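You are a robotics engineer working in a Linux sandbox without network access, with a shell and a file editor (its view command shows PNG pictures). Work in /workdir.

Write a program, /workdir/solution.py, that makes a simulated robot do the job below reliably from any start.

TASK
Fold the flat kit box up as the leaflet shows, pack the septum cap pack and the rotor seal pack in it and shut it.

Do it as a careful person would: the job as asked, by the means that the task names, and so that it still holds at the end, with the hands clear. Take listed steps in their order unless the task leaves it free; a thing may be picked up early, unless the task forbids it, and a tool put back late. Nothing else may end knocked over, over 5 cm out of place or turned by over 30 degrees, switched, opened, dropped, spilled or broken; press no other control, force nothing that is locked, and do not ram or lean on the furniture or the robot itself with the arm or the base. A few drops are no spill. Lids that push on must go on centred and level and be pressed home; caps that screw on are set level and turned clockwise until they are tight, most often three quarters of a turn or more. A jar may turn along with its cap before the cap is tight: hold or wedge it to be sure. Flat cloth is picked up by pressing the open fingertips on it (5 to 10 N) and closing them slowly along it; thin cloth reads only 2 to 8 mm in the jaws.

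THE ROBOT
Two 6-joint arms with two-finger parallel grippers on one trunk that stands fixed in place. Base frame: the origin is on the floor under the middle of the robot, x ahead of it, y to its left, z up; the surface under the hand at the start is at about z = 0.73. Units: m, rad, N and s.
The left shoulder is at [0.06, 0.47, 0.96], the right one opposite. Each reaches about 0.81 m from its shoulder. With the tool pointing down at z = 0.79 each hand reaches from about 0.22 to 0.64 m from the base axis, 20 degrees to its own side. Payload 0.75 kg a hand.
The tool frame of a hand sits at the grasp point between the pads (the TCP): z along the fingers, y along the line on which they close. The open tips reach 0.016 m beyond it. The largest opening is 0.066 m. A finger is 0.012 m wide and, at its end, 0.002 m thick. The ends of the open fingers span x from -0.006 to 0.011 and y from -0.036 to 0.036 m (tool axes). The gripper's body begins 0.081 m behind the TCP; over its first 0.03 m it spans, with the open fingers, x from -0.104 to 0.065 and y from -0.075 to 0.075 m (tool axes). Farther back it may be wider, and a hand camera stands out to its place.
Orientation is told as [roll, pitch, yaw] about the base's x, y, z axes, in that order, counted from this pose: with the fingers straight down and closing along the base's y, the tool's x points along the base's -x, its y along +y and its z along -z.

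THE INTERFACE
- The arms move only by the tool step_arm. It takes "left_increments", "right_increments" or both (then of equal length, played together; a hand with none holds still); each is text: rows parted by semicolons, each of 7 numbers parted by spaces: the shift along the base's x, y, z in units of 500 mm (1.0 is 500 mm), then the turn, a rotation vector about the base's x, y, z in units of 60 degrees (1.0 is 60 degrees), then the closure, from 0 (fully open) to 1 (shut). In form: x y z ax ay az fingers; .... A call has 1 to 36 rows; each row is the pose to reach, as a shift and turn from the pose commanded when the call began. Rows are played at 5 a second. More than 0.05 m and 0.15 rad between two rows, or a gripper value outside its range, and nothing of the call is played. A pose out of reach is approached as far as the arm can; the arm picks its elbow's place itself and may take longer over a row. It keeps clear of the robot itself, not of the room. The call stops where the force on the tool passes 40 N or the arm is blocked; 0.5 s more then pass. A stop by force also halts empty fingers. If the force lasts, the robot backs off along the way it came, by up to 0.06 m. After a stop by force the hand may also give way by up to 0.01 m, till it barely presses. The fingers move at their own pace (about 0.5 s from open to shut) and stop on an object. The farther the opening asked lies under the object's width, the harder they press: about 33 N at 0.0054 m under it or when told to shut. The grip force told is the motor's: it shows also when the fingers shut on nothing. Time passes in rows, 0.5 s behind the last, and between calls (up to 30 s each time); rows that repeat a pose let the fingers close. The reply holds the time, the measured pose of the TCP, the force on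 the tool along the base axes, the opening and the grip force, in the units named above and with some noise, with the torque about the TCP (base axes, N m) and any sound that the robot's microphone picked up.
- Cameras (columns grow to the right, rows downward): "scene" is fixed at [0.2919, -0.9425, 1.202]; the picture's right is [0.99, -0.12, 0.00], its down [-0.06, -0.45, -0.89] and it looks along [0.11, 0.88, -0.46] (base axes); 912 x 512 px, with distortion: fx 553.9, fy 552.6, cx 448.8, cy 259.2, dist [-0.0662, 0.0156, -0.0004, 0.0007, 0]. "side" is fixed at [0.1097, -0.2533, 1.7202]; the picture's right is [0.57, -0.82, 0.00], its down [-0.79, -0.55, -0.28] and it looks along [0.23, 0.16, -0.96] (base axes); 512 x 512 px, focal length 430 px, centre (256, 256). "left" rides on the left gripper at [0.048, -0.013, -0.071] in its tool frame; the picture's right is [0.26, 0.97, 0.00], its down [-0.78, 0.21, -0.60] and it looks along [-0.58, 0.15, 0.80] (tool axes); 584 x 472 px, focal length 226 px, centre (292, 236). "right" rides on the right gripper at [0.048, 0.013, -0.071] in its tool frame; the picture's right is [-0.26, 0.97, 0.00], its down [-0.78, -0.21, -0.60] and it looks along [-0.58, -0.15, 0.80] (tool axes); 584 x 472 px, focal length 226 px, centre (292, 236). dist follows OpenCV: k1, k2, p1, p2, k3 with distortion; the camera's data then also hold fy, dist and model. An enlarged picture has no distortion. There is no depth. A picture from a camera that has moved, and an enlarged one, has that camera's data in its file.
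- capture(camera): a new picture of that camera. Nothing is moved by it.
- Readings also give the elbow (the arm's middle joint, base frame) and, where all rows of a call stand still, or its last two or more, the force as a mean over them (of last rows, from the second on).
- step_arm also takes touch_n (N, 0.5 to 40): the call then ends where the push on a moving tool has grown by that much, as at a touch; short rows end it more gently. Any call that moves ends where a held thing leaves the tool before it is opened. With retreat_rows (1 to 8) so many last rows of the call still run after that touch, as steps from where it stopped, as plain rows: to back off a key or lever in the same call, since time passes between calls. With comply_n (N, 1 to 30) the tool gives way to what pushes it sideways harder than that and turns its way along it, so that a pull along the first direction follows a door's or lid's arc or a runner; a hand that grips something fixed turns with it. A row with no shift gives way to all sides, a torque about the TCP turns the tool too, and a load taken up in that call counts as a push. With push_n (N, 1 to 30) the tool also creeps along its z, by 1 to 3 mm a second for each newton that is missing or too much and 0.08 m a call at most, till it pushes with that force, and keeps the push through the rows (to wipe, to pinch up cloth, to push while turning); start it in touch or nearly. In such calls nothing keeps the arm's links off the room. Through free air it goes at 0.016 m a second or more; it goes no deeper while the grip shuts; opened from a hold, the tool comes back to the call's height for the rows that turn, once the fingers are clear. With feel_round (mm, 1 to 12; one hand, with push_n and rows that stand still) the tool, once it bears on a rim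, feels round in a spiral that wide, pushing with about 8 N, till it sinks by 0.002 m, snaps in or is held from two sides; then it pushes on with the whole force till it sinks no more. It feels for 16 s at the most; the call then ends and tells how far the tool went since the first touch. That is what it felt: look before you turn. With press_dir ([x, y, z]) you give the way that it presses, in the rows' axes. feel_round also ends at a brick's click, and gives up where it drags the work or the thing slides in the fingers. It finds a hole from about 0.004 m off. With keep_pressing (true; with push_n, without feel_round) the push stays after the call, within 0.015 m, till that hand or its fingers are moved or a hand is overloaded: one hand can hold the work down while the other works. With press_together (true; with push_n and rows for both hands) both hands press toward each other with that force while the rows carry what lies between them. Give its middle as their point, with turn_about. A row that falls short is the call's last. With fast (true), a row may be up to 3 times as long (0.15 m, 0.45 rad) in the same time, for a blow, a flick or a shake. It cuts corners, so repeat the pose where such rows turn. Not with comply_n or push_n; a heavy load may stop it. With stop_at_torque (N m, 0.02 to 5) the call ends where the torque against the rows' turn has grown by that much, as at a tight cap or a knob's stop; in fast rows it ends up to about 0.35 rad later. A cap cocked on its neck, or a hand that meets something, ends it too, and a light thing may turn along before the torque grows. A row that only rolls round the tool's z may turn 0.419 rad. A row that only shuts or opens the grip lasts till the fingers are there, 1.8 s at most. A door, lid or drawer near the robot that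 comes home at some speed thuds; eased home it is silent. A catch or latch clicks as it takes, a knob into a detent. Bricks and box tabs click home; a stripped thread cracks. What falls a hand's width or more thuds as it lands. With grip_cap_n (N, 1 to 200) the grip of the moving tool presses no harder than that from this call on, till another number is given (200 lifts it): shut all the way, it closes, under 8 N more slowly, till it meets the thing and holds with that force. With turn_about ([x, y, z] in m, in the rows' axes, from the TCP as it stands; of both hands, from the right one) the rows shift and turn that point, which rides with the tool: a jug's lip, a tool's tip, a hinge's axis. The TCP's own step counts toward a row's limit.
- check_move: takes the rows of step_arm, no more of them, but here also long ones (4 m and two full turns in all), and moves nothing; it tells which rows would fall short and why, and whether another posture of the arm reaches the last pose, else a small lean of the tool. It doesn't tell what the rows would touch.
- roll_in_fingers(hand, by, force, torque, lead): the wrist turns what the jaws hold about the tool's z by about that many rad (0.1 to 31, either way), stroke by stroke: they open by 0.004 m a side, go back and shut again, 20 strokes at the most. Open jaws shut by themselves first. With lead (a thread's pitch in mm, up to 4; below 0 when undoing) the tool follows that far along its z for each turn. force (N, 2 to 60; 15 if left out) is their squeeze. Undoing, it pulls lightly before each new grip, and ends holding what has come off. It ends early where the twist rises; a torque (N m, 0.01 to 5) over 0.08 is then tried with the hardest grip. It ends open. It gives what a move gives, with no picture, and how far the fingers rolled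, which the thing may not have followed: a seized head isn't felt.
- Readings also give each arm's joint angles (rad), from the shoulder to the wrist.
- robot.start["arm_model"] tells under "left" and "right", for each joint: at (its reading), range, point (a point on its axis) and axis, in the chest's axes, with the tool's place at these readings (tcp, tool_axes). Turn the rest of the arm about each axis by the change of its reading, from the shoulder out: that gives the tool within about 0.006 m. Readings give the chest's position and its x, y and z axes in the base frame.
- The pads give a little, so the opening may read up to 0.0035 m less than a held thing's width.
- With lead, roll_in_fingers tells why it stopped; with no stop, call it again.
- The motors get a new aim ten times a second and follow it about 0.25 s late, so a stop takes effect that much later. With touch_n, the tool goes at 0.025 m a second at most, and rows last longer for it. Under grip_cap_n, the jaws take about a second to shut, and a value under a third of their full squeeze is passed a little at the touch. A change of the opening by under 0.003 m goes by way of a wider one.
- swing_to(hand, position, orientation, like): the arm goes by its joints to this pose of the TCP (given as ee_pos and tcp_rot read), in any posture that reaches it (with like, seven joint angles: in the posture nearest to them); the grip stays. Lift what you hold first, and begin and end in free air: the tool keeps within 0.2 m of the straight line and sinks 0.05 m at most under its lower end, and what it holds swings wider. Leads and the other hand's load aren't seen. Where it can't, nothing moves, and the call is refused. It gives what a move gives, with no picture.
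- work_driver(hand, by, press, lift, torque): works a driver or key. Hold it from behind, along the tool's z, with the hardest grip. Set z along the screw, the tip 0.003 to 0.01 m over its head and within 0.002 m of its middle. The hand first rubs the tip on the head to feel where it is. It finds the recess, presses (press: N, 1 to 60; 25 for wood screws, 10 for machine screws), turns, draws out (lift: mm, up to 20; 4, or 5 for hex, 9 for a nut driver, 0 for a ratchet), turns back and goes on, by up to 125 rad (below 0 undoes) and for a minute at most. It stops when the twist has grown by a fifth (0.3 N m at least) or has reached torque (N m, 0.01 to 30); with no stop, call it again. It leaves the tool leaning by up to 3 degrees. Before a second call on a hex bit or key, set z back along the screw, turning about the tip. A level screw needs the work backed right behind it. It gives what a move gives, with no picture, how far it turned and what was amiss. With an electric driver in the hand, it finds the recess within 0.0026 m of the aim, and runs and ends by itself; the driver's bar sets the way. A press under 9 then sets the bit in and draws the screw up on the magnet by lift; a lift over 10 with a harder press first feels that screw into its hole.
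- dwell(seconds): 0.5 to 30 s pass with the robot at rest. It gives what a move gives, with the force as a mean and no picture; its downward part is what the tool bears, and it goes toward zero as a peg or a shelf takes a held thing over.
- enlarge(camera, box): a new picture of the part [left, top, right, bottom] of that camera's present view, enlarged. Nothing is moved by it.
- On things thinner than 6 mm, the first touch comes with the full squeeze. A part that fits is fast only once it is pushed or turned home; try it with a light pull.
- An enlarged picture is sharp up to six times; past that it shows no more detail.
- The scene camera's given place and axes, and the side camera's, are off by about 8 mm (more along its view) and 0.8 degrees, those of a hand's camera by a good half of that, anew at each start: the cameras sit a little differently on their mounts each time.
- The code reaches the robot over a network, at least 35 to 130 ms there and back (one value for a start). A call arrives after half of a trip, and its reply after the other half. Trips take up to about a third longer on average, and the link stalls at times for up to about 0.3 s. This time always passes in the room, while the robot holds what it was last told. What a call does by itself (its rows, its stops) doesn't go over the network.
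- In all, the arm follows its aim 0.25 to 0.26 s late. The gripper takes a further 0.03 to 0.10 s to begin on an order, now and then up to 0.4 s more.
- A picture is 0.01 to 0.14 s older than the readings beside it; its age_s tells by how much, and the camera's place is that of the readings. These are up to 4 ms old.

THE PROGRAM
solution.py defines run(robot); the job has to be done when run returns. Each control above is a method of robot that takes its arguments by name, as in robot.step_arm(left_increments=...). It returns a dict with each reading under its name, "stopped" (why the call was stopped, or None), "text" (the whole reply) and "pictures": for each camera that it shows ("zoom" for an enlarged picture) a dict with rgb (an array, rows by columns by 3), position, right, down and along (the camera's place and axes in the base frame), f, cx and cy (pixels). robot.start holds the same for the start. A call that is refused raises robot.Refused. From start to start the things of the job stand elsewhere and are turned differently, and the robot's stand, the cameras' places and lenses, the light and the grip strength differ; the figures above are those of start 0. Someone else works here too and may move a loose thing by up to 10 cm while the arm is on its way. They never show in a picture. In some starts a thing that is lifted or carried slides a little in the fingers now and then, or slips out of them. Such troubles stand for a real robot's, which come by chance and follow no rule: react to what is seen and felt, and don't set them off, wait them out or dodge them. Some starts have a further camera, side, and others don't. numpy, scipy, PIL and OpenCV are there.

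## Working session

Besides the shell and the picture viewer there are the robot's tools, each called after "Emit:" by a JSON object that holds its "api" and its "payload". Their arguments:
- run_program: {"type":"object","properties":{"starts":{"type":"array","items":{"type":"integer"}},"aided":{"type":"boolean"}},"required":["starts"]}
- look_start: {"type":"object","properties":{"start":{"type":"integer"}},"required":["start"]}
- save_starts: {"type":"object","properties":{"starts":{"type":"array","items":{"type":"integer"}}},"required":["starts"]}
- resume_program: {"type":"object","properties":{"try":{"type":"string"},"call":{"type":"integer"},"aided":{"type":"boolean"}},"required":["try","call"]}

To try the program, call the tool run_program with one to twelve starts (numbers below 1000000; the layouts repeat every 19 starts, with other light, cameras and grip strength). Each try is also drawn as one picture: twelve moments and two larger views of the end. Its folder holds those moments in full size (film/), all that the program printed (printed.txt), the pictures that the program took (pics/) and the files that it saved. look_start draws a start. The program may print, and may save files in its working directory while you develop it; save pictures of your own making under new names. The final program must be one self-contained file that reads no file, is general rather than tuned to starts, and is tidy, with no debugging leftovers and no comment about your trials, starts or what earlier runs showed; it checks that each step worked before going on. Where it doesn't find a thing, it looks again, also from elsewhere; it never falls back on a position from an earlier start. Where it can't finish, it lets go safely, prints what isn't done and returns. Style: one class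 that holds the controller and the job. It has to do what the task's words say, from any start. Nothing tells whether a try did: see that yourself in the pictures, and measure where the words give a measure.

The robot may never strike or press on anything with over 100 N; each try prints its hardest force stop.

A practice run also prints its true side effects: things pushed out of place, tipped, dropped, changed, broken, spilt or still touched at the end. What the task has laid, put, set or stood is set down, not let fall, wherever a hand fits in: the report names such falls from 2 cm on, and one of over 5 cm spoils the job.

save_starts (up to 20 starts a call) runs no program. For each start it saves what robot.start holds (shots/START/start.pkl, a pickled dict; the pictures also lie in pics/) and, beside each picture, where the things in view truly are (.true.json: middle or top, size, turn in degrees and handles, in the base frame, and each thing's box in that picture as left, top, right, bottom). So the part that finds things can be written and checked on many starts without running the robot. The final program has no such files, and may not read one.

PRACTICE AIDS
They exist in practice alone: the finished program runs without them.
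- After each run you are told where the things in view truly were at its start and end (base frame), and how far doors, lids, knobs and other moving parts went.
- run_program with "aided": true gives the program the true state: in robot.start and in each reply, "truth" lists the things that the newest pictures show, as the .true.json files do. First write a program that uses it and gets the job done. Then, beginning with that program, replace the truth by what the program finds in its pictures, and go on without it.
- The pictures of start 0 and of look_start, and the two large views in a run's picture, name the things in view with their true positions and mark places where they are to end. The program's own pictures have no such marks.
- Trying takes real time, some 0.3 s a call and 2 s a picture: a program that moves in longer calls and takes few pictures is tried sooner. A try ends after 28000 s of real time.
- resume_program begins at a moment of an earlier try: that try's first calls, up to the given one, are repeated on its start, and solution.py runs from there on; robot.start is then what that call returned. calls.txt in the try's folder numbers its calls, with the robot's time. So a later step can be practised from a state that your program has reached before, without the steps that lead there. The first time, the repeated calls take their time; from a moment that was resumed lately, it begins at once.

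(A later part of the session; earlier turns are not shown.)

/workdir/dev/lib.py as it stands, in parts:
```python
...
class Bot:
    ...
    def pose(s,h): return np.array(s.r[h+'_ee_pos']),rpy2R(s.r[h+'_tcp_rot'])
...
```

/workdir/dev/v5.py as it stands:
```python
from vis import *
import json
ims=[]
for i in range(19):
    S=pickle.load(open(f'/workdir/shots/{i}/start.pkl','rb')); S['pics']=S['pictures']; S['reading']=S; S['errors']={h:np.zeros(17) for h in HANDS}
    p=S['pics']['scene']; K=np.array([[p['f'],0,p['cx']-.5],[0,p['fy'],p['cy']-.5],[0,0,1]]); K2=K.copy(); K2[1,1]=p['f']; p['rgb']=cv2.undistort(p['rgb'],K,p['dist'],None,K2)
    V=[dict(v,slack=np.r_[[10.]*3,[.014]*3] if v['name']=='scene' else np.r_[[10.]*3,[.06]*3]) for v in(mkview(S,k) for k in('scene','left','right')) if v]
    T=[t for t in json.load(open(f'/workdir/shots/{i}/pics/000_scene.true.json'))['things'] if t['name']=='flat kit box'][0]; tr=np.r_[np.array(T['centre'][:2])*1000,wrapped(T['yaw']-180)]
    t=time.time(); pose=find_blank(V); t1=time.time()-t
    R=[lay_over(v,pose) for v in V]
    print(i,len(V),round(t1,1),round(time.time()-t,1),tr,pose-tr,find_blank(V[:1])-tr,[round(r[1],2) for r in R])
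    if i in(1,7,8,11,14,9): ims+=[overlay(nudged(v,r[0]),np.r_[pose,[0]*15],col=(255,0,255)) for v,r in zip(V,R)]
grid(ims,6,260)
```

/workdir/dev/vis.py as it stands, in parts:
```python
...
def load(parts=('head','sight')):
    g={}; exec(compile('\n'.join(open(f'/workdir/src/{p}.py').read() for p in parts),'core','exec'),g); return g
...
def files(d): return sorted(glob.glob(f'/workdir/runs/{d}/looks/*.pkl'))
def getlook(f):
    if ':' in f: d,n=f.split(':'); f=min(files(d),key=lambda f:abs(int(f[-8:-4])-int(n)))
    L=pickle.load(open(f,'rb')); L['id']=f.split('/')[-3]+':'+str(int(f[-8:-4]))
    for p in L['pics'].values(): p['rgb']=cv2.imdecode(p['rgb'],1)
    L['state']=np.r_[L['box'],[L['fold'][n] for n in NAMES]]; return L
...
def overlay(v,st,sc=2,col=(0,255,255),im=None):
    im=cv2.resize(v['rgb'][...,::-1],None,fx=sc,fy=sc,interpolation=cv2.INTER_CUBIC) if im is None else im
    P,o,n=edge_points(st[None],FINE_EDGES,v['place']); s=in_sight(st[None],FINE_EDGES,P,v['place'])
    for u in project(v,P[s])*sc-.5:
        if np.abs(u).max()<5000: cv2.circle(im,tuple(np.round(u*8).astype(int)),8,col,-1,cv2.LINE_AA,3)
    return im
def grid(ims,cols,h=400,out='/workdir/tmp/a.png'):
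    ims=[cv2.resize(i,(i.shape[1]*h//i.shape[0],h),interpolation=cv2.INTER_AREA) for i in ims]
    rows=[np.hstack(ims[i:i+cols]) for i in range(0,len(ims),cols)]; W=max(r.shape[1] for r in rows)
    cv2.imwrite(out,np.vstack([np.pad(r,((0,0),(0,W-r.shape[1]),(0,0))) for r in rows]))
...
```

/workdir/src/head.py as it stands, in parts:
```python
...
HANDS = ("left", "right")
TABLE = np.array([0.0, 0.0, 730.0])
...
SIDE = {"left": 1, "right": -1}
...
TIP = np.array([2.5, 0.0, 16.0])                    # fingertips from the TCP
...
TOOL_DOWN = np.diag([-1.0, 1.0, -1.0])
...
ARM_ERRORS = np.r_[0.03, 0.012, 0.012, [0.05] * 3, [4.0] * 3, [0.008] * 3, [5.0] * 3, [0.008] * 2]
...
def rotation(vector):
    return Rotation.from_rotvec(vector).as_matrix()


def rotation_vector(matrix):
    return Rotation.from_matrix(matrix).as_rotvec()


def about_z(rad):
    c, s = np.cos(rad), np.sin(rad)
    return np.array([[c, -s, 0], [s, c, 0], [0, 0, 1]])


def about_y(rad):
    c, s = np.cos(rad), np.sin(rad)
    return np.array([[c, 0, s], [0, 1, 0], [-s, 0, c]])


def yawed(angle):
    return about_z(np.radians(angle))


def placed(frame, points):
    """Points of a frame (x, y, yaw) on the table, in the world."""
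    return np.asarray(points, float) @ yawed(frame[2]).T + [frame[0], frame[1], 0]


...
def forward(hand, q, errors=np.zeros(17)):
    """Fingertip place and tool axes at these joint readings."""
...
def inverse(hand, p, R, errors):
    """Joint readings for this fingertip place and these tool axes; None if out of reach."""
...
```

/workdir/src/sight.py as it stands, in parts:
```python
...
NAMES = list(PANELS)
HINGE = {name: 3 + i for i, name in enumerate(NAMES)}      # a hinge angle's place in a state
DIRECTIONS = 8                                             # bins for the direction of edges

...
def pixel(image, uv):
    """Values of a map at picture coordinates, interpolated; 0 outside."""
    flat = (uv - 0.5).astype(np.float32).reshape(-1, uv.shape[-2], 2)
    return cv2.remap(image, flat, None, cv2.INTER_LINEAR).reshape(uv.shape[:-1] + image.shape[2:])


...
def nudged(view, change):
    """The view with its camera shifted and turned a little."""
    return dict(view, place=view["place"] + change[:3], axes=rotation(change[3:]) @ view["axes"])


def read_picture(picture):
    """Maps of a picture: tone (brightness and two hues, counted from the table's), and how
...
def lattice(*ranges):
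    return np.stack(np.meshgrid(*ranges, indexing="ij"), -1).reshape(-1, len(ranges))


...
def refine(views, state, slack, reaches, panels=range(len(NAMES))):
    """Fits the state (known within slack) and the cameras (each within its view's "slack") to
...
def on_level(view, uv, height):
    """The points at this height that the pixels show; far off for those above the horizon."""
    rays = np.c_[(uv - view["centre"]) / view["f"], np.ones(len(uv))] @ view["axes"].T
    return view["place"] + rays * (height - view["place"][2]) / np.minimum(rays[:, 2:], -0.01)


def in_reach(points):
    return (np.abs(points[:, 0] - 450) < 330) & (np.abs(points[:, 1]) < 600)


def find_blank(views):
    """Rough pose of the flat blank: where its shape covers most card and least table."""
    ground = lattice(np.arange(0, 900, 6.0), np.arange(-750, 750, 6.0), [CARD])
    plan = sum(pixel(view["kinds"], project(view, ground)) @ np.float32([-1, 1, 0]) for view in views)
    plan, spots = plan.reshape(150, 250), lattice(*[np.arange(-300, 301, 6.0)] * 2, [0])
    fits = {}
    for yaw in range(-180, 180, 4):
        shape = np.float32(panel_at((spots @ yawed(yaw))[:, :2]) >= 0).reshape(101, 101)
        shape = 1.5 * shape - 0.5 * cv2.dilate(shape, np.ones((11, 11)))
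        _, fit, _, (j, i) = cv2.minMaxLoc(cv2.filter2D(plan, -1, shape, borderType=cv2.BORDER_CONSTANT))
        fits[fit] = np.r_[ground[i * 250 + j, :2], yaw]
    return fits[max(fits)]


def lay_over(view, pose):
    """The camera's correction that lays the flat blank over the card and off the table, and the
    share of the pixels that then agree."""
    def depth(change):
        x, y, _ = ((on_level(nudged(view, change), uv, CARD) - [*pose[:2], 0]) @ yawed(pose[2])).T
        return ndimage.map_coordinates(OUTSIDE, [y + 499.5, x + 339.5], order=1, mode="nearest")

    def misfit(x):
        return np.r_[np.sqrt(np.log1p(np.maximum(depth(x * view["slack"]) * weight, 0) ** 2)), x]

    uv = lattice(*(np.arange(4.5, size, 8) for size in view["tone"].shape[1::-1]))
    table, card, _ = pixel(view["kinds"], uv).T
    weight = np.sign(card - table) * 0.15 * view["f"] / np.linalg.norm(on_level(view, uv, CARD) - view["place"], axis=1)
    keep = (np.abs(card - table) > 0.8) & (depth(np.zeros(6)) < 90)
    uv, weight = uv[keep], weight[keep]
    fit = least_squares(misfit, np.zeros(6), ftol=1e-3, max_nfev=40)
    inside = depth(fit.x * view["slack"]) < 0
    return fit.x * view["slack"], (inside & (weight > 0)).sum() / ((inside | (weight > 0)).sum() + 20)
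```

View /workdir/tmp/a.png

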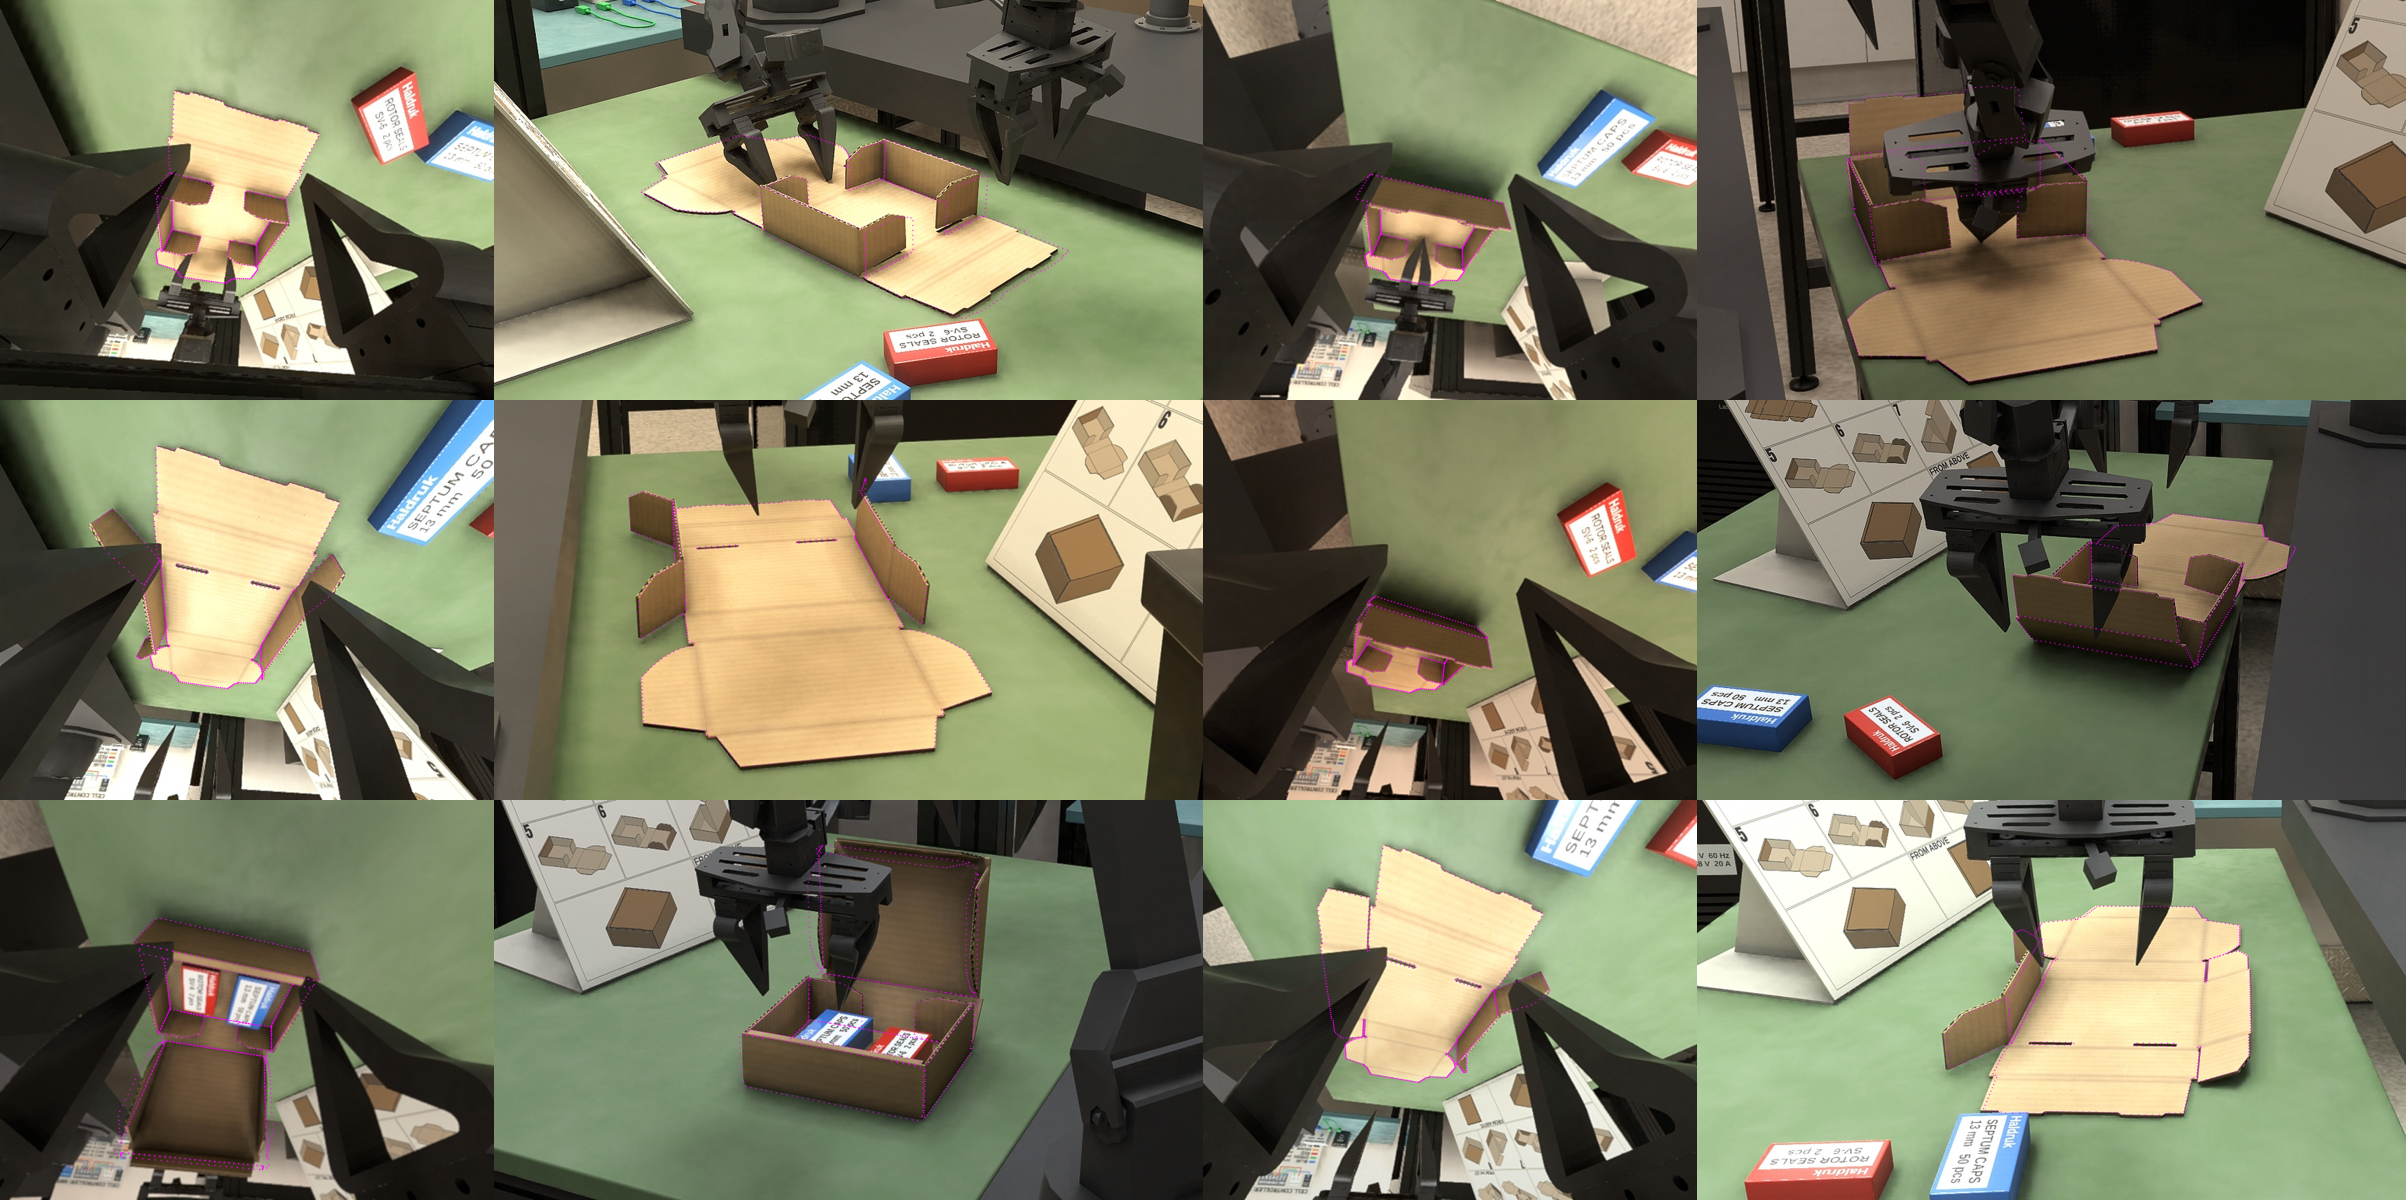

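```bash
cd /workdir && python - <<'E'
s=open('src/sight.py').read()
s=s.replace("np.arange(-750, 750, 6.0), [CARD])","np.arange(-750, 750, 6.0), [CARD]).reshape(150, 250, 3)").replace("plan, spots = plan.reshape(150, 250), lattice(*[np.arange(-300, 301, 6.0)] * 2, [0])\n    fits = {}","spots, fits = lattice(*[np.arange(-300, 301, 6.0)] * 2, [0]), {}").replace("ground[i * 250 + j, :2]","ground[i, j, :2]")
open('src/sight.py','w').write(s)
E
python dev/v5.py
```

```text
0 3 0.3 0.4 [ 369. -204.  -14.] [ -3. -12.   2.] [ -3. -12.  -2.] [np.float64(0.93), np.float64(0.94), np.float64(0.96)]
1 3 0.4 0.5 [268. -72.  24.] [ 8. 12.  0.] [14. 30.  0.] [np.float64(0.88), np.float64(0.0), np.float64(0.91)]
2 3 0.4 0.4 [ 344. -124.    6.] [-2. -2. -2.] [-2. -8. -2.] [np.float64(0.92), np.float64(0.94), np.float64(0.95)]
3 3 0.4 0.5 [ 435. -110.   22.] [ -3. -16.   2.] [ -9. -22.   2.] [np.float64(0.93), np.float64(0.94), np.float64(0.94)]
4 3 0.3 0.4 [373. -91.  16.] [  5. -17.   0.] [  5. -17.   0.] [np.float64(0.94), np.float64(0.94), np.float64(0.96)]
5 3 0.4 0.4 [ 384. -140.    5.] [ 0. -4. -1.] [ 0.  8. -1.] [np.float64(0.91), np.float64(0.94), np.float64(0.97)]
6 3 0.4 0.4 [ 450. -219.    8.] [-12.  -9.   0.] [-30. -33.   4.] [np.float64(0.93), np.float64(0.94), np.float64(0.97)]
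7 3 0.4 0.4 [ 314. -146.  -27.] [ 10. -28.   3.] [ 10. -58.   3.] [np.float64(0.89), np.float64(0.93), np.float64(0.96)]
8 3 0.4 0.4 [406. -63. -40.] [  8. -15.   0.] [  8. -21.   0.] [np.float64(0.9), np.float64(0.9), np.float64(0.91)]
9 3 0.4 0.4 [457. -93. -11.] [ -1. -15.  -5.] [-25. -33.  -1.] [np.float64(0.84), np.float64(0.94), np.float64(0.93)]
10 3 0.4 0.5 [459. -98.  21.] [-9. 14.  3.] [-9. 20.  3.] [np.float64(0.93), np.float64(0.0), np.float64(0.9)]
11 3 0.3 0.3 [357.  70. -16.] [ 9.  8. -4.] [  3. -34.   0.] [np.float64(0.85), np.float64(0.9), np.float64(0.96)]
12 3 0.4 0.4 [ 377. -137.    4.] [ 7. 11.  0.] [-11.  17.   0.] [np.float64(0.88), np.float64(0.94), np.float64(0.96)]
13 3 0.3 0.4 [404. -46. -30.] [-8. 22.  2.] [-2. 28.  2.] [np.float64(0.93), np.float64(0.89), np.float64(0.95)]
14 3 0.3 0.4 [410. -68.  31.] [4. 2. 1.] [-8. 32.  1.] [np.float64(0.81), np.float64(0.93), np.float64(0.95)]
15 3 0.4 0.5 [457. -70.  11.] [-7. -8.  1.] [-1. -2.  1.] [np.float64(0.92), np.float64(0.94), np.float64(0.92)]
16 3 0.4 0.5 [ 486. -168.    3.] [0. 6. 1.] [0. 6. 1.] [np.float64(0.95), np.float64(0.91), np.float64(0.97)]
17 3 0.4 0.5 [353. -66.   6.] [  1. -12.   2.] [  1. -30.   2.] [np.float64(0.93), np.float64(0.94), np.float64(0.96)]
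18 3 0.3 0.4 [ 430. -132.   25.] [ 2.  6. -1.] [ 8. 18. -1.] [np.float64(0.94), np.float64(0.95), np.float64(0.95)]
```

```bash
cd /workdir && python - <<'E'
s=open('src/head.py').read()
s=s.replace("return Rotation.from_rotvec(vector).as_matrix()","return cv2.Rodrigues(np.array(vector, float))[0]")
open('src/head.py','w').write(s)
s=open('src/sight.py').read()
s=s.replace('''def in_reach(points):
    return (np.abs(points[:, 0] - 450) < 330) & (np.abs(points[:, 1]) < 600)


''','')
s+='''

def camera_pose(shot, errors):
    """Place and axes of the camera that took a shot, given the errors of its arm or mount."""
    if shot["camera"] not in HANDS:
        return nudged(shot["mount"], errors)
    p, R = forward(shot["camera"], shot["joints"], errors)
    mount = nudged(shot["mount"], errors[6:12])
    return dict(place=p + R @ mount["place"], axes=R @ mount["axes"])


def sighting(view, pose):
    """Where a view's camera stands in the frame of the flat blank, and how exactly that is
    known; None if the blank isn't seen well."""
    change, agreement = lay_over(view, pose)
    if agreement < 0.75:
        return None
    view, flat = nudged(view, change), np.r_[pose, np.zeros(len(NAMES))]
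    _, (change,), covariance = refine([dict(view, slack=ROUGH)], flat, 0 * flat + 1e-3, (6, 4, 2.5, 2))
    view, turn = nudged(view, change), yawed(-pose[2])
    covariance = covariance[-6:, -6:] + np.diag([0.4 ** 2] * 3 + [0.0015 ** 2] * 3) * (view["camera"] in HANDS)
    return dict({key: view[key] for key in ("camera", "joints", "mount")},
                place=turn @ (view["place"] - [*pose[:2], 0]), axes=turn @ view["axes"],
                weights=np.linalg.cholesky(np.linalg.inv(covariance)).T)


def calibrated(sightings, pose, errors):
    """The blank's pose and the errors of the arms and cameras that best explain the sightings."""
    def unpacked(x):
        pose, *parts = np.split(x * scale, np.cumsum([3] + [len(ERRORS[name]) for name in ERRORS])[:-1])
        return pose, dict(zip(ERRORS, parts))

    def misfit(x):
        (pose, errors), parts = unpacked(x), [x[3:]]
        for seen in sightings:
            camera = camera_pose(seen, errors[seen["camera"]])
            turn = camera["axes"] @ (yawed(pose[2]) @ seen["axes"]).T
            gap = seen["weights"] @ np.r_[camera["place"] - placed(pose, seen["place"]),
                                          (turn - turn.T)[[2, 0, 1], [1, 2, 0]] / 2]
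            parts.append(gap / (1 + gap @ gap / 20) ** 0.25)
        return np.concatenate(parts)

    scale = np.concatenate([[10, 10, 2], *ERRORS.values()])
    start = np.concatenate([pose, *(errors[name] for name in ERRORS)]) / scale
    return unpacked(least_squares(misfit, start, ftol=1e-3).x)
'''
s=s.replace('''DIRECTIONS = 8 ''','''ROUGH = np.r_[[15.0] * 3, [0.06] * 3]                      # a camera's slack before calibration
ERRORS = {"left": ARM_ERRORS, "right": ARM_ERRORS, "scene": np.r_[[9.0] * 3, [0.014] * 3]}
DIRECTIONS = 8 ''')
open('src/sight.py','w').write(s)
E
cat >> dev/vis.py <<'E'
def shot(L,k):
    p=L['pics'][k]; m=dict(place=p['position']*1000-TABLE,axes=np.column_stack([p['right'],p['down'],p['along']])); q=None
    if k in HANDS:
        r=L['reading']; R=Rotation.from_euler('xyz',r[k+'_tcp_rot']).as_matrix()@TOOL_DOWN; t=np.array(r[k+'_ee_pos'])*1000-TABLE
        q=np.delete(np.array(r[k+'_joint angles']),2); m=dict(place=R.T@(m['place']-t)-TIP,axes=R.T@m['axes'])
    v=read_picture(p)
    return v and dict(v,camera=k,name=k,joints=q,mount=m,rgb=p['rgb'])
def seen(v,E,slack=None): return dict(v,**camera_pose(v,E[v['camera']]),slack=slack if slack is not None else HAND_SLACK if v['camera'] in HANDS else SCENE_SLACK)
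E
cat > dev/v6.py <<'E'
from vis import *
rng=np.random.default_rng(0)
for d in sorted(sum([glob.glob(f'/workdir/runs/{a}*') for a in sys.argv[1:]],[])):
    d=d.split('/')[-1]; Ls=[]
    for f in files(d):
        Ls.append(getlook(f))
        if Ls[-1]['tag']!='calib': break
    if not Ls or Ls[-1]['tag']!='survey': continue
    t=time.time(); true=Ls[-1]['box']; pose=true+rng.normal(size=3)*[15,15,3]; E={k:0*v for k,v in ERRORS.items()}; S=[]; ag=[]
    for L,k in [(Ls[-1],'scene')]+[(L,k) for L in Ls[:-1] for k in L['pics']]+[(Ls[-1],h) for h in HANDS]:
        v=shot(L,k); n=sum(s['camera']==k for s in S); v=v and seen(v,E,ROUGH if k in HANDS else np.r_[[30.]*3,[.03]*3]); s=v and sighting(v,pose)
        if s: S.append(s); pose,E=calibrated(S,pose,E)
        else: ag.append(len(S))
    chi=[]
    for s in S:
        c=camera_pose(s,E[s['camera']]); g=s['weights']@np.r_[c['place']-placed(pose,s['place']),rotation_vector(c['axes']@(yawed(pose[2])@s['axes']).T)]; chi.append(int(g@g))
    out=[]
    for h,P in(('right',[(440,-100,3),(260,-60,30),(380,-220,3)]),('left',[(340,100,3),(450,170,10)])):
        for p in P:
            q=inverse(h,np.array(p,float),about_z(-SIDE[h]*.9)@about_y(-.2)@TOOL_DOWN,Ls[-1]['errors'][h]); a=forward(h,q,E[h])[0]
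            out.append(placed(true,yawed(-pose[2])@(a-[*pose[:2],0]))-p)
    print(d,f'{time.time()-t:.0f}s',pose-true,ag,chi,'\n    ',*out)
    pickle.dump((pose,true,E),open(f'/workdir/tmp/cal_{d}.pkl','wb'))
E
export OMP_NUM_THREADS=1 OPENBLAS_NUM_THREADS=1; (python dev/v6.py 060 058 > tmp/o1 2>&1 & python dev/v6.py 059 057 > tmp/o2 2>&1; wait); cat tmp/o1 tmp/o2
```

```text
058_start11 9s [-4.1 -3.5 -0.1] [] [0, 7, 4, 3, 0, 6, 2, 2, 0, 2, 2, 6, 1, 1, 1, 0, 25, 1, 3] 
     [ 0.2  0.2 -0.4] [ 0.5 -0.7 -1.1] [-0.2  0.2 -1.5] [-0.4 -0.1 -1. ] [-0.2 -0.2 -0.8]
058_start15 7s [4.8 4.  0.1] [] [0, 3, 0, 1, 1, 2, 1, 6, 14, 0, 1, 1, 1, 1, 3, 0, 6, 1, 2] 
     [0.1 0.5 0. ] [-0.1  0.5 -0.1] [0.8 0.6 0. ] [-0.5  0.1  0.4] [-0.8  0.6  0.3]
058_start4 8s [-1.9 -1.   0.3] [] [0, 1, 1, 2, 1, 0, 2, 1, 3, 1, 2, 1, 1, 2, 2, 2, 5, 5, 1] 
     [ 0.1  0.1 -0.2] [ 0.3 -0.5 -0.7] [-0.   0.1 -0.6] [ 0.5  0.7 -0.3] [0.7 0.4 0.1]
058_start7 6s [1.4 2.3 0.4] [] [0, 1, 11, 2, 0, 1, 2, 6, 3, 3, 3, 5, 0, 5, 1, 2, 1, 3, 1] 
     [-0.7 -0.7  0.2] [-0.5 -0.5  0.2] [-0.6 -0.5  0. ] [1.  0.6 0.5] [1.5 0.4 1. ]
060_start1 7s [-1.8 -0.8  0.2] [] [0, 1, 9, 1, 5, 3, 1, 1, 4, 0, 2, 1, 5, 1, 78, 6, 2, 0, 1] 
     [ 0.  -0.4  0.3] [0.3 0.8 0.8] [-0.7  0.   0.1] [0.  1.3 1.1] [0.2 1.3 0.4]
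060_start10 8s [2.  5.2 0.7] [] [0, 8, 1, 1, 2, 4, 3, 1, 2, 20, 5, 1, 2, 1, 1, 0, 0, 4, 1] 
     [-0.2  0.6  0.2] [-0.2  0.9 -0.3] [-0.1  0.8 -0.4] [-0.   0.5 -0.1] [0.2 0.5 0.5]
060_start14 7s [3.3 1.4 0. ] [] [0, 2, 0, 0, 0, 3, 0, 5, 11, 4, 2, 1, 1, 3, 3, 1, 0, 1, 1] 
     [-0.4 -0.1 -0.1] [-0.4  0.3 -0.1] [-0.4  0.1 -0.3] [-0.1  0.1 -1.1] [-0.1  0.  -0.6]
060_start18 7s [ 1.2 -3.3 -0. ] [] [0, 4, 0, 3, 2, 0, 6, 3, 4, 3, 4, 0, 2, 4, 2, 1, 2, 2, 1] 
     [-0.6  0.1 -0. ] [-0.8 -0.4 -1. ] [-0.1  0.  -0.2] [ 0.2  0.5 -1.3] [ 0.1 -0.1 -0.8]
060_start3 7s [-0.4  0.9 -0. ] [] [0, 0, 2, 3, 1, 3, 1, 1, 2, 0, 4, 0, 1, 1, 0, 2, 1, 1, 1] 
     [-0.2  0.4  0.4] [-0.2  0.3 -0. ] [-0.   0.4  0.3] [-0.4  0.3 -0.2] [-0.4  0.5 -0.2]
060_start6 6s [-0.7  0.5  0.4] [] [0, 1, 1, 1, 0, 1, 1, 2, 2, 2, 4, 5, 4, 10, 24, 1, 5, 1, 4] 
     [ 0.6 -0.5 -0.1] [ 0.9 -1.  -0.8] [ 0.4 -0.4 -0.4] [0.4 0.7 0.6] [0.6 0.9 1.2]
057_start14 8s [3.1 1.6 0. ] [] [0, 3, 0, 0, 1, 2, 1, 6, 2, 1, 3, 3, 2, 2, 1, 1, 3, 4, 1] 
     [-0.7 -0.2  0.4] [-0.5 -0.5  0.2] [-0.3 -0.1  0.5] [-0.3  0.2 -0.1] [-0.3  0.3  0. ]
057_start2 8s [ 5.2 -3.5 -0.8] [] [0, 2, 3, 24, 20, 1, 107, 2, 2, 1, 1, 192, 1, 3, 1, 7, 1, 2, 43] 
     [-0.3  0.5  1. ] [-0.8 -1.8  0.3] [ 1.2 -0.2  0.9] [ 0.4  0.5 -0.2] [ 0.2  0.8 -0.4]
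057_start6 7s [0.6 1.3 0.3] [] [0, 1, 1, 1, 2, 5, 2, 0, 2, 4, 2, 3, 1, 4, 64, 2, 0, 4, 1] 
     [-1.5 -0.6 -1.4] [-1.7 -1.3 -1.8] [-0.6 -0.8 -1. ] [-0.6  0.5  0.1] [-0.7  0.7  0.5]
057_start9 6s [-4.4 -1.6 -0. ] [] [0, 2, 0, 1, 1, 2, 4, 2, 0, 0, 1, 1, 1, 3, 1, 0, 0, 2, 6] 
     [-0.4 -0.5  0.4] [-0.3 -1.2 -0. ] [-0.  -0.6  0.3] [ 0.5  1.  -1. ] [ 0.5  0.4 -0.6]
059_start0 7s [ 3.  -3.7 -0.7] [] [0, 2, 0, 3, 1, 4, 2, 2, 2, 2, 8, 5, 2, 3, 5, 3, 11, 8, 1] 
     [ 0.  -0.3  1.1] [ 0.2 -0.8  0.8] [-0.1 -0.4  0.8] [ 0.   0.4 -0. ] [-0.   0.3 -0.2]
059_start12 7s [-5.1 -1.4 -0.4] [] [0, 2, 1, 1, 2, 1, 1, 1, 0, 0, 0, 4, 2, 0, 1, 2, 3, 1, 1] 
     [-0.7 -0.   0.3] [-1.2 -0.3  0.1] [ 0.2 -0.1  0.1] [-1.8  3.5  3.3] [-1.9  3.4  3.9]
059_start13 7s [-1.  -0.7 -0.1] [] [0, 1, 1, 1, 3, 3, 2, 2, 1, 1, 3, 1082, 2, 0, 77, 2, 3793, 2, 2] 
     [-0.2 -0.1 -0.1] [-0.  -0.2 -0.3] [-0.6 -0.1 -0.7] [ 0.6  0.5 -1.2] [ 0.2  0.1 -1.3]
059_start16 7s [-2.8 -0.6  0.3] [] [0, 0, 0, 3, 2, 5, 5, 2, 3, 4, 1, 3, 3, 1, 1, 1, 2, 1, 2] 
     [ 1.  -0.4  1.3] [ 1.6 -1.2  0.8] [ 0.5 -0.4  0.8] [0.3 0.2 0.2] [0.5 0.2 0.3]
059_start8 6s [-2.8 -1.2 -0.4] [] [0, 5, 2, 6, 2, 8, 2, 1, 4, 1, 1, 2, 2, 3, 5, 2, 3568, 4, 0] 
     [-0.2 -0.2 -0.2] [-0.2 -1.3 -0.9] [ 0.3 -0.4 -0.7] [-0.2  0.4  0.1] [-0.2  0.1 -0.5]
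```

```bash
cd /workdir && cat > dev/v7.py <<'E'
from vis import *
ims=[]
for d,i in [('059_start13',11),('059_start13',16),('059_start8',16),('057_start2',6),('057_start2',11),('060_start1',14)]:
    pose,true,E=pickle.load(open(f'/workdir/tmp/cal_{d}.pkl','rb')); L=getlook(files(d)[i-1]); k=list(L['pics'])[0]; v=seen(shot(L,k),E,ROUGH); st=np.r_[pose,[0]*15]
    ch,a=lay_over(v,pose); s=sighting(v,pose); im=overlay(v,st,col=(255,0,0)); im=overlay(nudged(v,ch),st,col=(0,0,255),im=im)
    ims.append(overlay(dict(v,place=placed(pose,s['place']),axes=yawed(pose[2])@s['axes']),st,col=(255,0,255),im=im)); print(d,a,ch*[1,1,1,1000,1000,1000],placed(pose,s['place'])-v['place'])
grid(ims,3,560)
E
python dev/v7.py
```

```text
059_start13 0.9221466364323507 [ 23.1 -14.5 -27.  -10.2 102.8  -0.3] [ 2.1 -2.3 -5.4]
059_start13 0.9527824620573356 [-27.3  20.    5.4 -21.  -68.6 -63.9] [-22.1  22.2   6.7]
059_start8 0.9558955895589559 [ -34.4   40.6    3.7  -79.5  -91.9 -119.9] [-29.   33.4   3.3]
057_start2 0.928319030792529 [ 34.7   6.9 -21.3 -80.7 164.2 -32.2] [ 31.3   5.7 -14.2]
057_start2 0.9249827942188575 [ 29.8  -3.9 -18.  -21.  154.7   8.5] [ 30.3  -3.2 -11. ]
060_start1 0.9624876604146101 [ -1.3   2.    4.2 -16.9   6.1  -8.6] [-2.   1.4 -0.6]
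```

View /workdir/tmp/a.png

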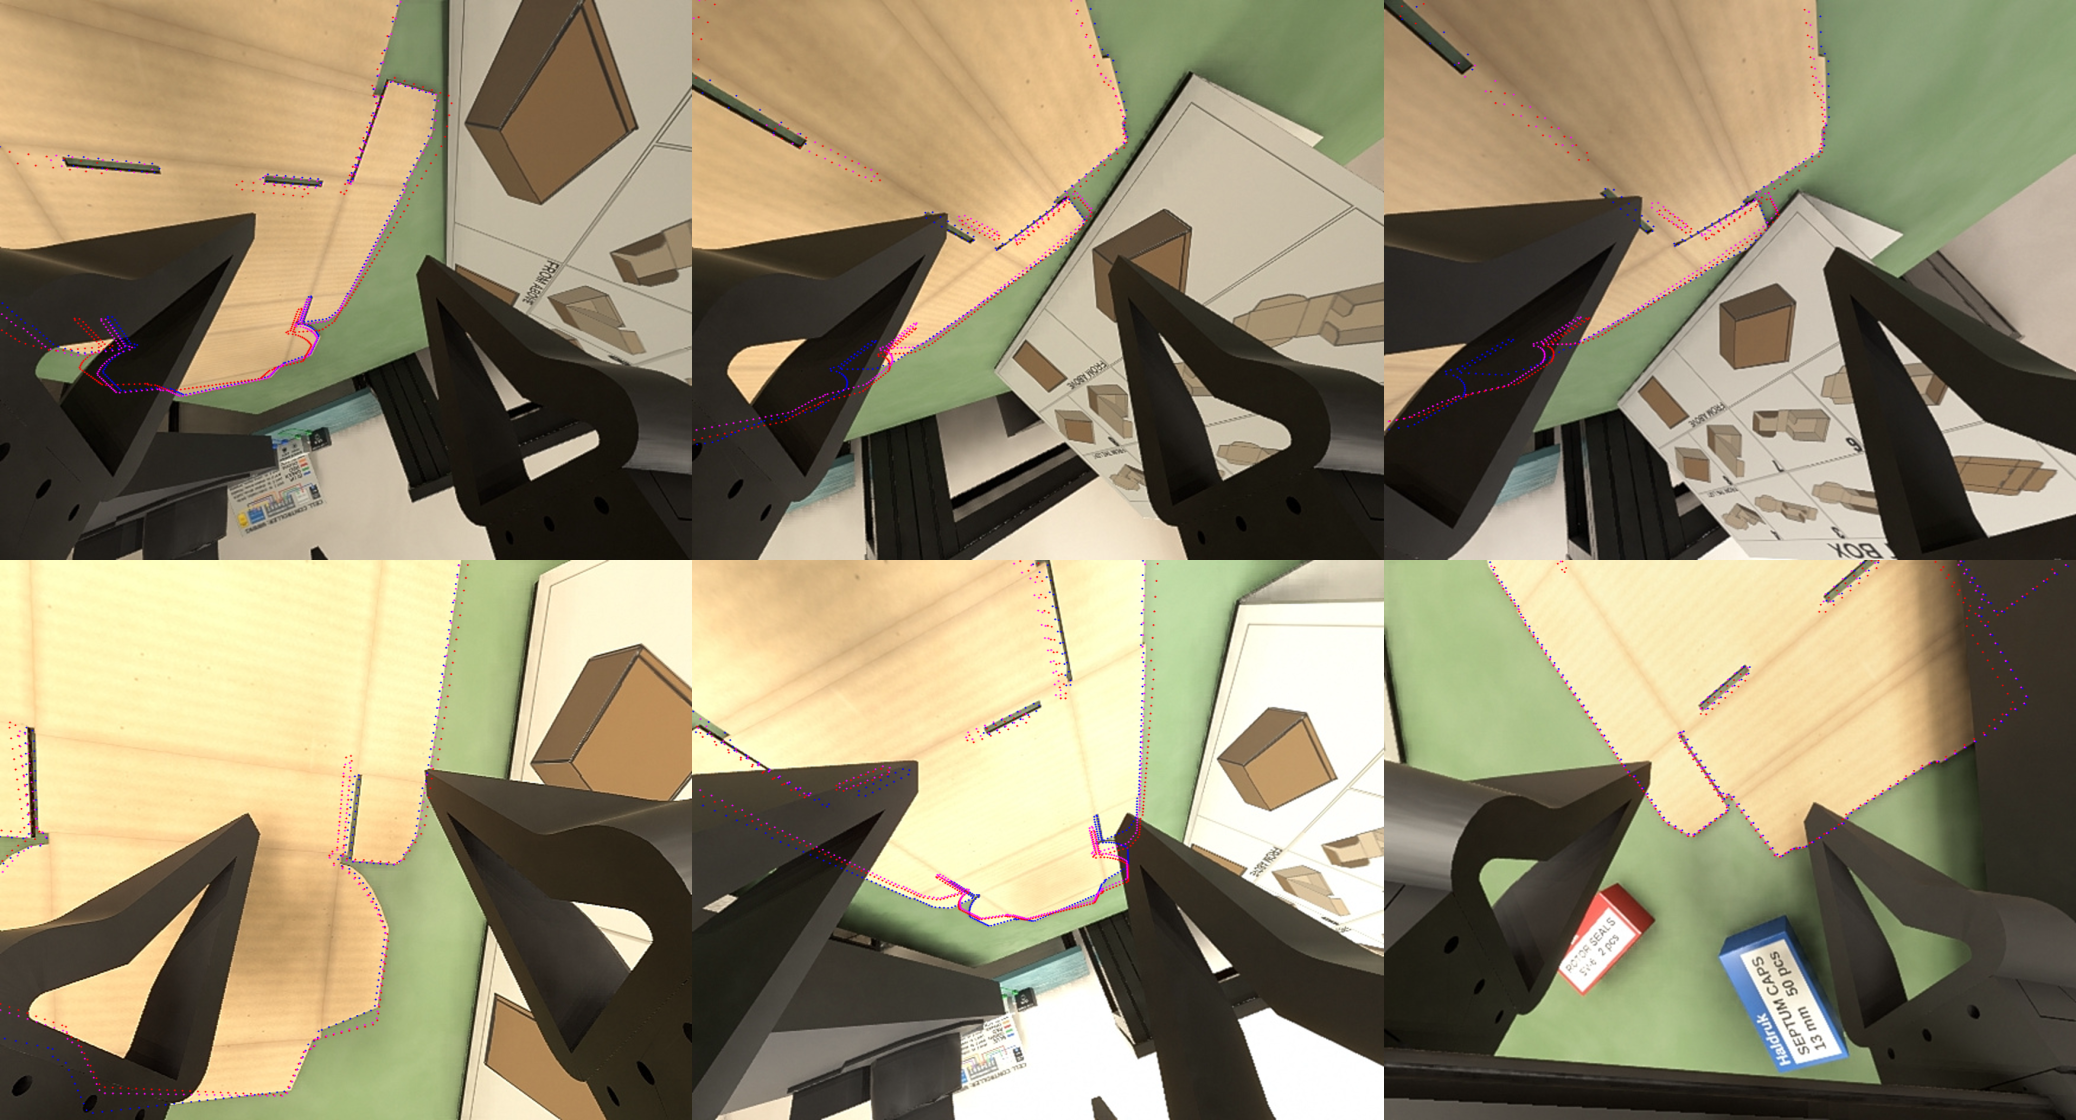

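```bash
cd /workdir && python - <<'E'
s=open('src/sight.py').read()
a=s.index("    uv = lattice(*(np.arange(4.5, size, 8)"); b=s.index("def camera_pose")
s=s[:a]+'''    uv = lattice(*(np.arange(4.5, size, 8) for size in view["tone"].shape[1::-1]))
    table, card, _ = pixel(view["kinds"], uv).T
    distance = np.linalg.norm(on_level(view, uv, CARD) - view["place"], axis=1)
    patch = ndimage.label(view["kinds"][..., 1] > 0.5)[0][tuple(uv.astype(int).T[::-1])]
    start = depth(np.zeros(6))
    keep = (start < 90) & ((table > 0.8) | ((card > 0.8) & np.isin(patch, patch[start < -15])))
    uv, weight = uv[keep], (np.sign(card - table) * 0.15 * view["f"] / distance)[keep]
    fit = least_squares(misfit, np.zeros(6), ftol=1e-3, max_nfev=40)
    inside = depth(fit.x * view["slack"]) < 0
    return fit.x * view["slack"], (inside & (weight > 0)).sum() / ((inside | (weight > 0)).sum() + 20)


'''+s[b:]
open('src/sight.py','w').write(s)
s=open('dev/v6.py').read()
s=s.replace("ROUGH if k in HANDS","ROUGH/(1+n)**1.5 if k in HANDS")
open('dev/v6.py','w').write(s)
E
export OMP_NUM_THREADS=1 OPENBLAS_NUM_THREADS=1; (python dev/v6.py 060 058 > tmp/o1 2>&1 & python dev/v6.py 059 057 > tmp/o2 2>&1; wait); cat tmp/o1 tmp/o2 | paste - - | cut -c1-230
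```

```text
058_start11 9s [-4.1 -3.6 -0.1] [] [0, 7, 4, 3, 0, 6, 2, 1, 0, 2, 2, 6, 1, 1, 2, 0, 1, 1, 3] 	     [ 0.2  0.2 -0.5] [ 0.5 -0.7 -1.1] [-0.2  0.2 -1.6] [-0.5 -0.1 -0.9] [-0.2 -0.1 -0.7]
058_start15 9s [4.8 4.1 0.1] [] [0, 3, 1, 1, 2, 2, 1, 6, 14, 0, 1, 1, 1, 1, 3, 0, 6, 1, 1] 	     [0.1 0.5 0. ] [-0.1  0.4 -0. ] [0.8 0.6 0. ] [-0.5  0.1  0.3] [-0.8  0.5  0.3]
058_start4 8s [-1.9 -1.   0.3] [] [0, 1, 1, 2, 1, 0, 2, 1, 2, 1, 2, 1, 1, 2, 3, 2, 4, 5, 1] 	     [ 0.1  0.1 -0.2] [ 0.3 -0.5 -0.7] [-0.   0.1 -0.6] [ 0.5  0.7 -0.3] [0.7 0.4 0.2]
058_start7 7s [1.4 2.4 0.4] [] [0, 1, 12, 3, 0, 1, 2, 10, 2, 2, 3, 6, 1, 5, 2, 2, 2, 3, 1] 	     [-0.8 -0.8  0.2] [-0.7 -0.6  0.2] [-0.7 -0.5  0.1] [1.  0.5 0.6] [1.5 0.5 1.1]
060_start1 7s [-1.3 -0.4  0.1] [] [0, 1, 1, 0, 5, 3, 1, 1, 5, 0, 2, 1, 4, 1, 3, 5, 1, 0, 1] 	     [ 0.1 -0.3  0.5] [0.3 0.8 0.8] [-0.7  0.1  0.3] [-0.3  1.3  0.6] [-0.3  1.6  0.1]
060_start10 7s [2.1 5.1 0.7] [] [0, 8, 2, 1, 2, 4, 4, 1, 3, 3, 5, 1, 1, 1, 1, 0, 0, 5, 1] 	     [-0.1  0.6  0.1] [-0.2  0.9 -0.4] [-0.1  0.9 -0.6] [-0.1  0.5  0.2] [0.1 0.6 0.6]
060_start14 7s [3.3 1.3 0. ] [] [0, 2, 1, 0, 0, 3, 1, 5, 12, 4, 2, 1, 1, 3, 3, 1, 1, 1, 1] 	     [-0.4  0.1 -0.3] [-0.4  0.4 -0.3] [-0.4  0.2 -0.4] [-0.1  0.1 -1.1] [-0.1  0.  -0.6]
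060_start18 7s [ 1.1 -3.3 -0. ] [] [0, 4, 0, 2, 2, 0, 6, 2, 4, 3, 4, 0, 2, 4, 2, 1, 1, 2, 1] 	     [-0.6  0.1 -0.1] [-0.8 -0.4 -1. ] [-0.1  0.  -0.2] [ 0.2  0.5 -1.3] [ 0.1 -0.1 -0.8]
060_start3 6s [-0.4  0.9  0. ] [] [0, 0, 2, 3, 1, 3, 1, 1, 2, 0, 4, 0, 1, 1, 0, 2, 0, 1, 1] 	     [-0.2  0.4  0.4] [-0.2  0.3 -0.1] [-0.   0.4  0.3] [-0.3  0.2 -0.3] [-0.4  0.5 -0.3]
060_start6 6s [-0.   0.1  0.3] [] [0, 1, 2, 1, 0, 1, 1, 2, 2, 3, 4, 3, 2, 1, 2, 0, 5, 0, 4] 	     [ 0.6 -0.5 -0.1] [ 0.9 -0.9 -0.7] [ 0.4 -0.4 -0.4] [-0.3  0.7  0.2] [-0.3  1.   0.9]
057_start14 8s [3.1 1.6 0. ] [] [0, 3, 1, 0, 1, 2, 1, 6, 3, 1, 4, 3, 2, 2, 2, 1, 3, 4, 1] 	     [-0.7 -0.1  0.3] [-0.5 -0.4  0. ] [-0.3 -0.   0.5] [-0.3  0.2 -0.1] [-0.3  0.4  0.1]
057_start2 8s [ 6.4 -4.4 -0.6] [] [0, 0, 1, 6, 5, 1, 4, 2, 3, 1, 2, 2, 1, 5, 2, 6, 1, 1, 26] 	     [-0.1 -0.2 -0.5] [ 0.2 -0.7 -0.3] [ 0.2 -0.1 -0.6] [ 0.5  0.6 -0.1] [ 0.4  0.8 -0. ]
057_start6 7s [0.9 1.2 0.3] [] [0, 1, 1, 1, 2, 6, 2, 0, 3, 1, 2, 3, 1, 4, 2, 3, 0, 4, 1] 	     [-1.5 -0.6 -1.4] [-1.7 -1.3 -1.7] [-0.6 -0.8 -1. ] [-0.8  0.6  0. ] [-0.9  0.8  0.7]
057_start9 7s [-4.3 -1.6 -0. ] [] [0, 2, 0, 1, 2, 2, 5, 2, 0, 0, 1, 1, 1, 2, 1, 1, 0, 2, 6] 	     [-0.4 -0.5  0.4] [-0.4 -1.2 -0. ] [-0.  -0.6  0.3] [ 0.5  1.  -1.1] [ 0.5  0.3 -0.5]
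059_start0 7s [ 3.1 -3.7 -0.7] [] [0, 2, 0, 3, 1, 4, 3, 1, 2, 2, 8, 5, 2, 2, 6, 3, 2, 8, 1] 	     [ 0.1 -0.3  1.2] [ 0.2 -0.8  0.8] [-0.1 -0.4  0.8] [0.1 0.3 0.1] [ 0.   0.3 -0. ]
059_start12 7s [-5.1 -1.4 -0.4] [] [0, 2, 1, 1, 2, 1, 1, 1, 0, 0, 0, 4, 2, 1, 1, 2, 2, 1, 1] 	     [-0.8 -0.   0.3] [-1.3 -0.4  0. ] [ 0.2 -0.2  0. ] [-1.7  3.5  3.3] [-1.8  3.4  3.9]
059_start13 8s [-1.  -0.5 -0. ] [] [0, 1, 1, 1, 3, 3, 2, 1, 1, 1, 4, 3, 2, 0, 3, 1, 3, 1, 2] 	     [-0.2 -0.1 -0.1] [-0.  -0.2 -0.3] [-0.6 -0.1 -0.7] [ 1.   0.4 -2.1] [ 0.7 -0.1 -1.6]
059_start16 7s [-2.7 -0.6  0.3] [] [0, 0, 0, 3, 2, 5, 5, 1, 3, 3, 1, 3, 3, 1, 1, 0, 2, 1, 2] 	     [ 1.  -0.4  1.3] [ 1.5 -1.2  0.8] [ 0.5 -0.4  0.8] [0.2 0.3 0.2] [0.4 0.2 0.3]
059_start8 6s [-1.9 -0.6 -0.4] [] [0, 5, 2, 6, 2, 9, 2, 1, 4, 1, 0, 3, 1, 2, 5, 2, 3, 7, 1] 	     [-0.2 -0.2 -0.1] [-0.2 -1.3 -0.9] [ 0.3 -0.4 -0.6] [-0.3 -0.2  0.3] [-0.5 -0.  -0.1]
```

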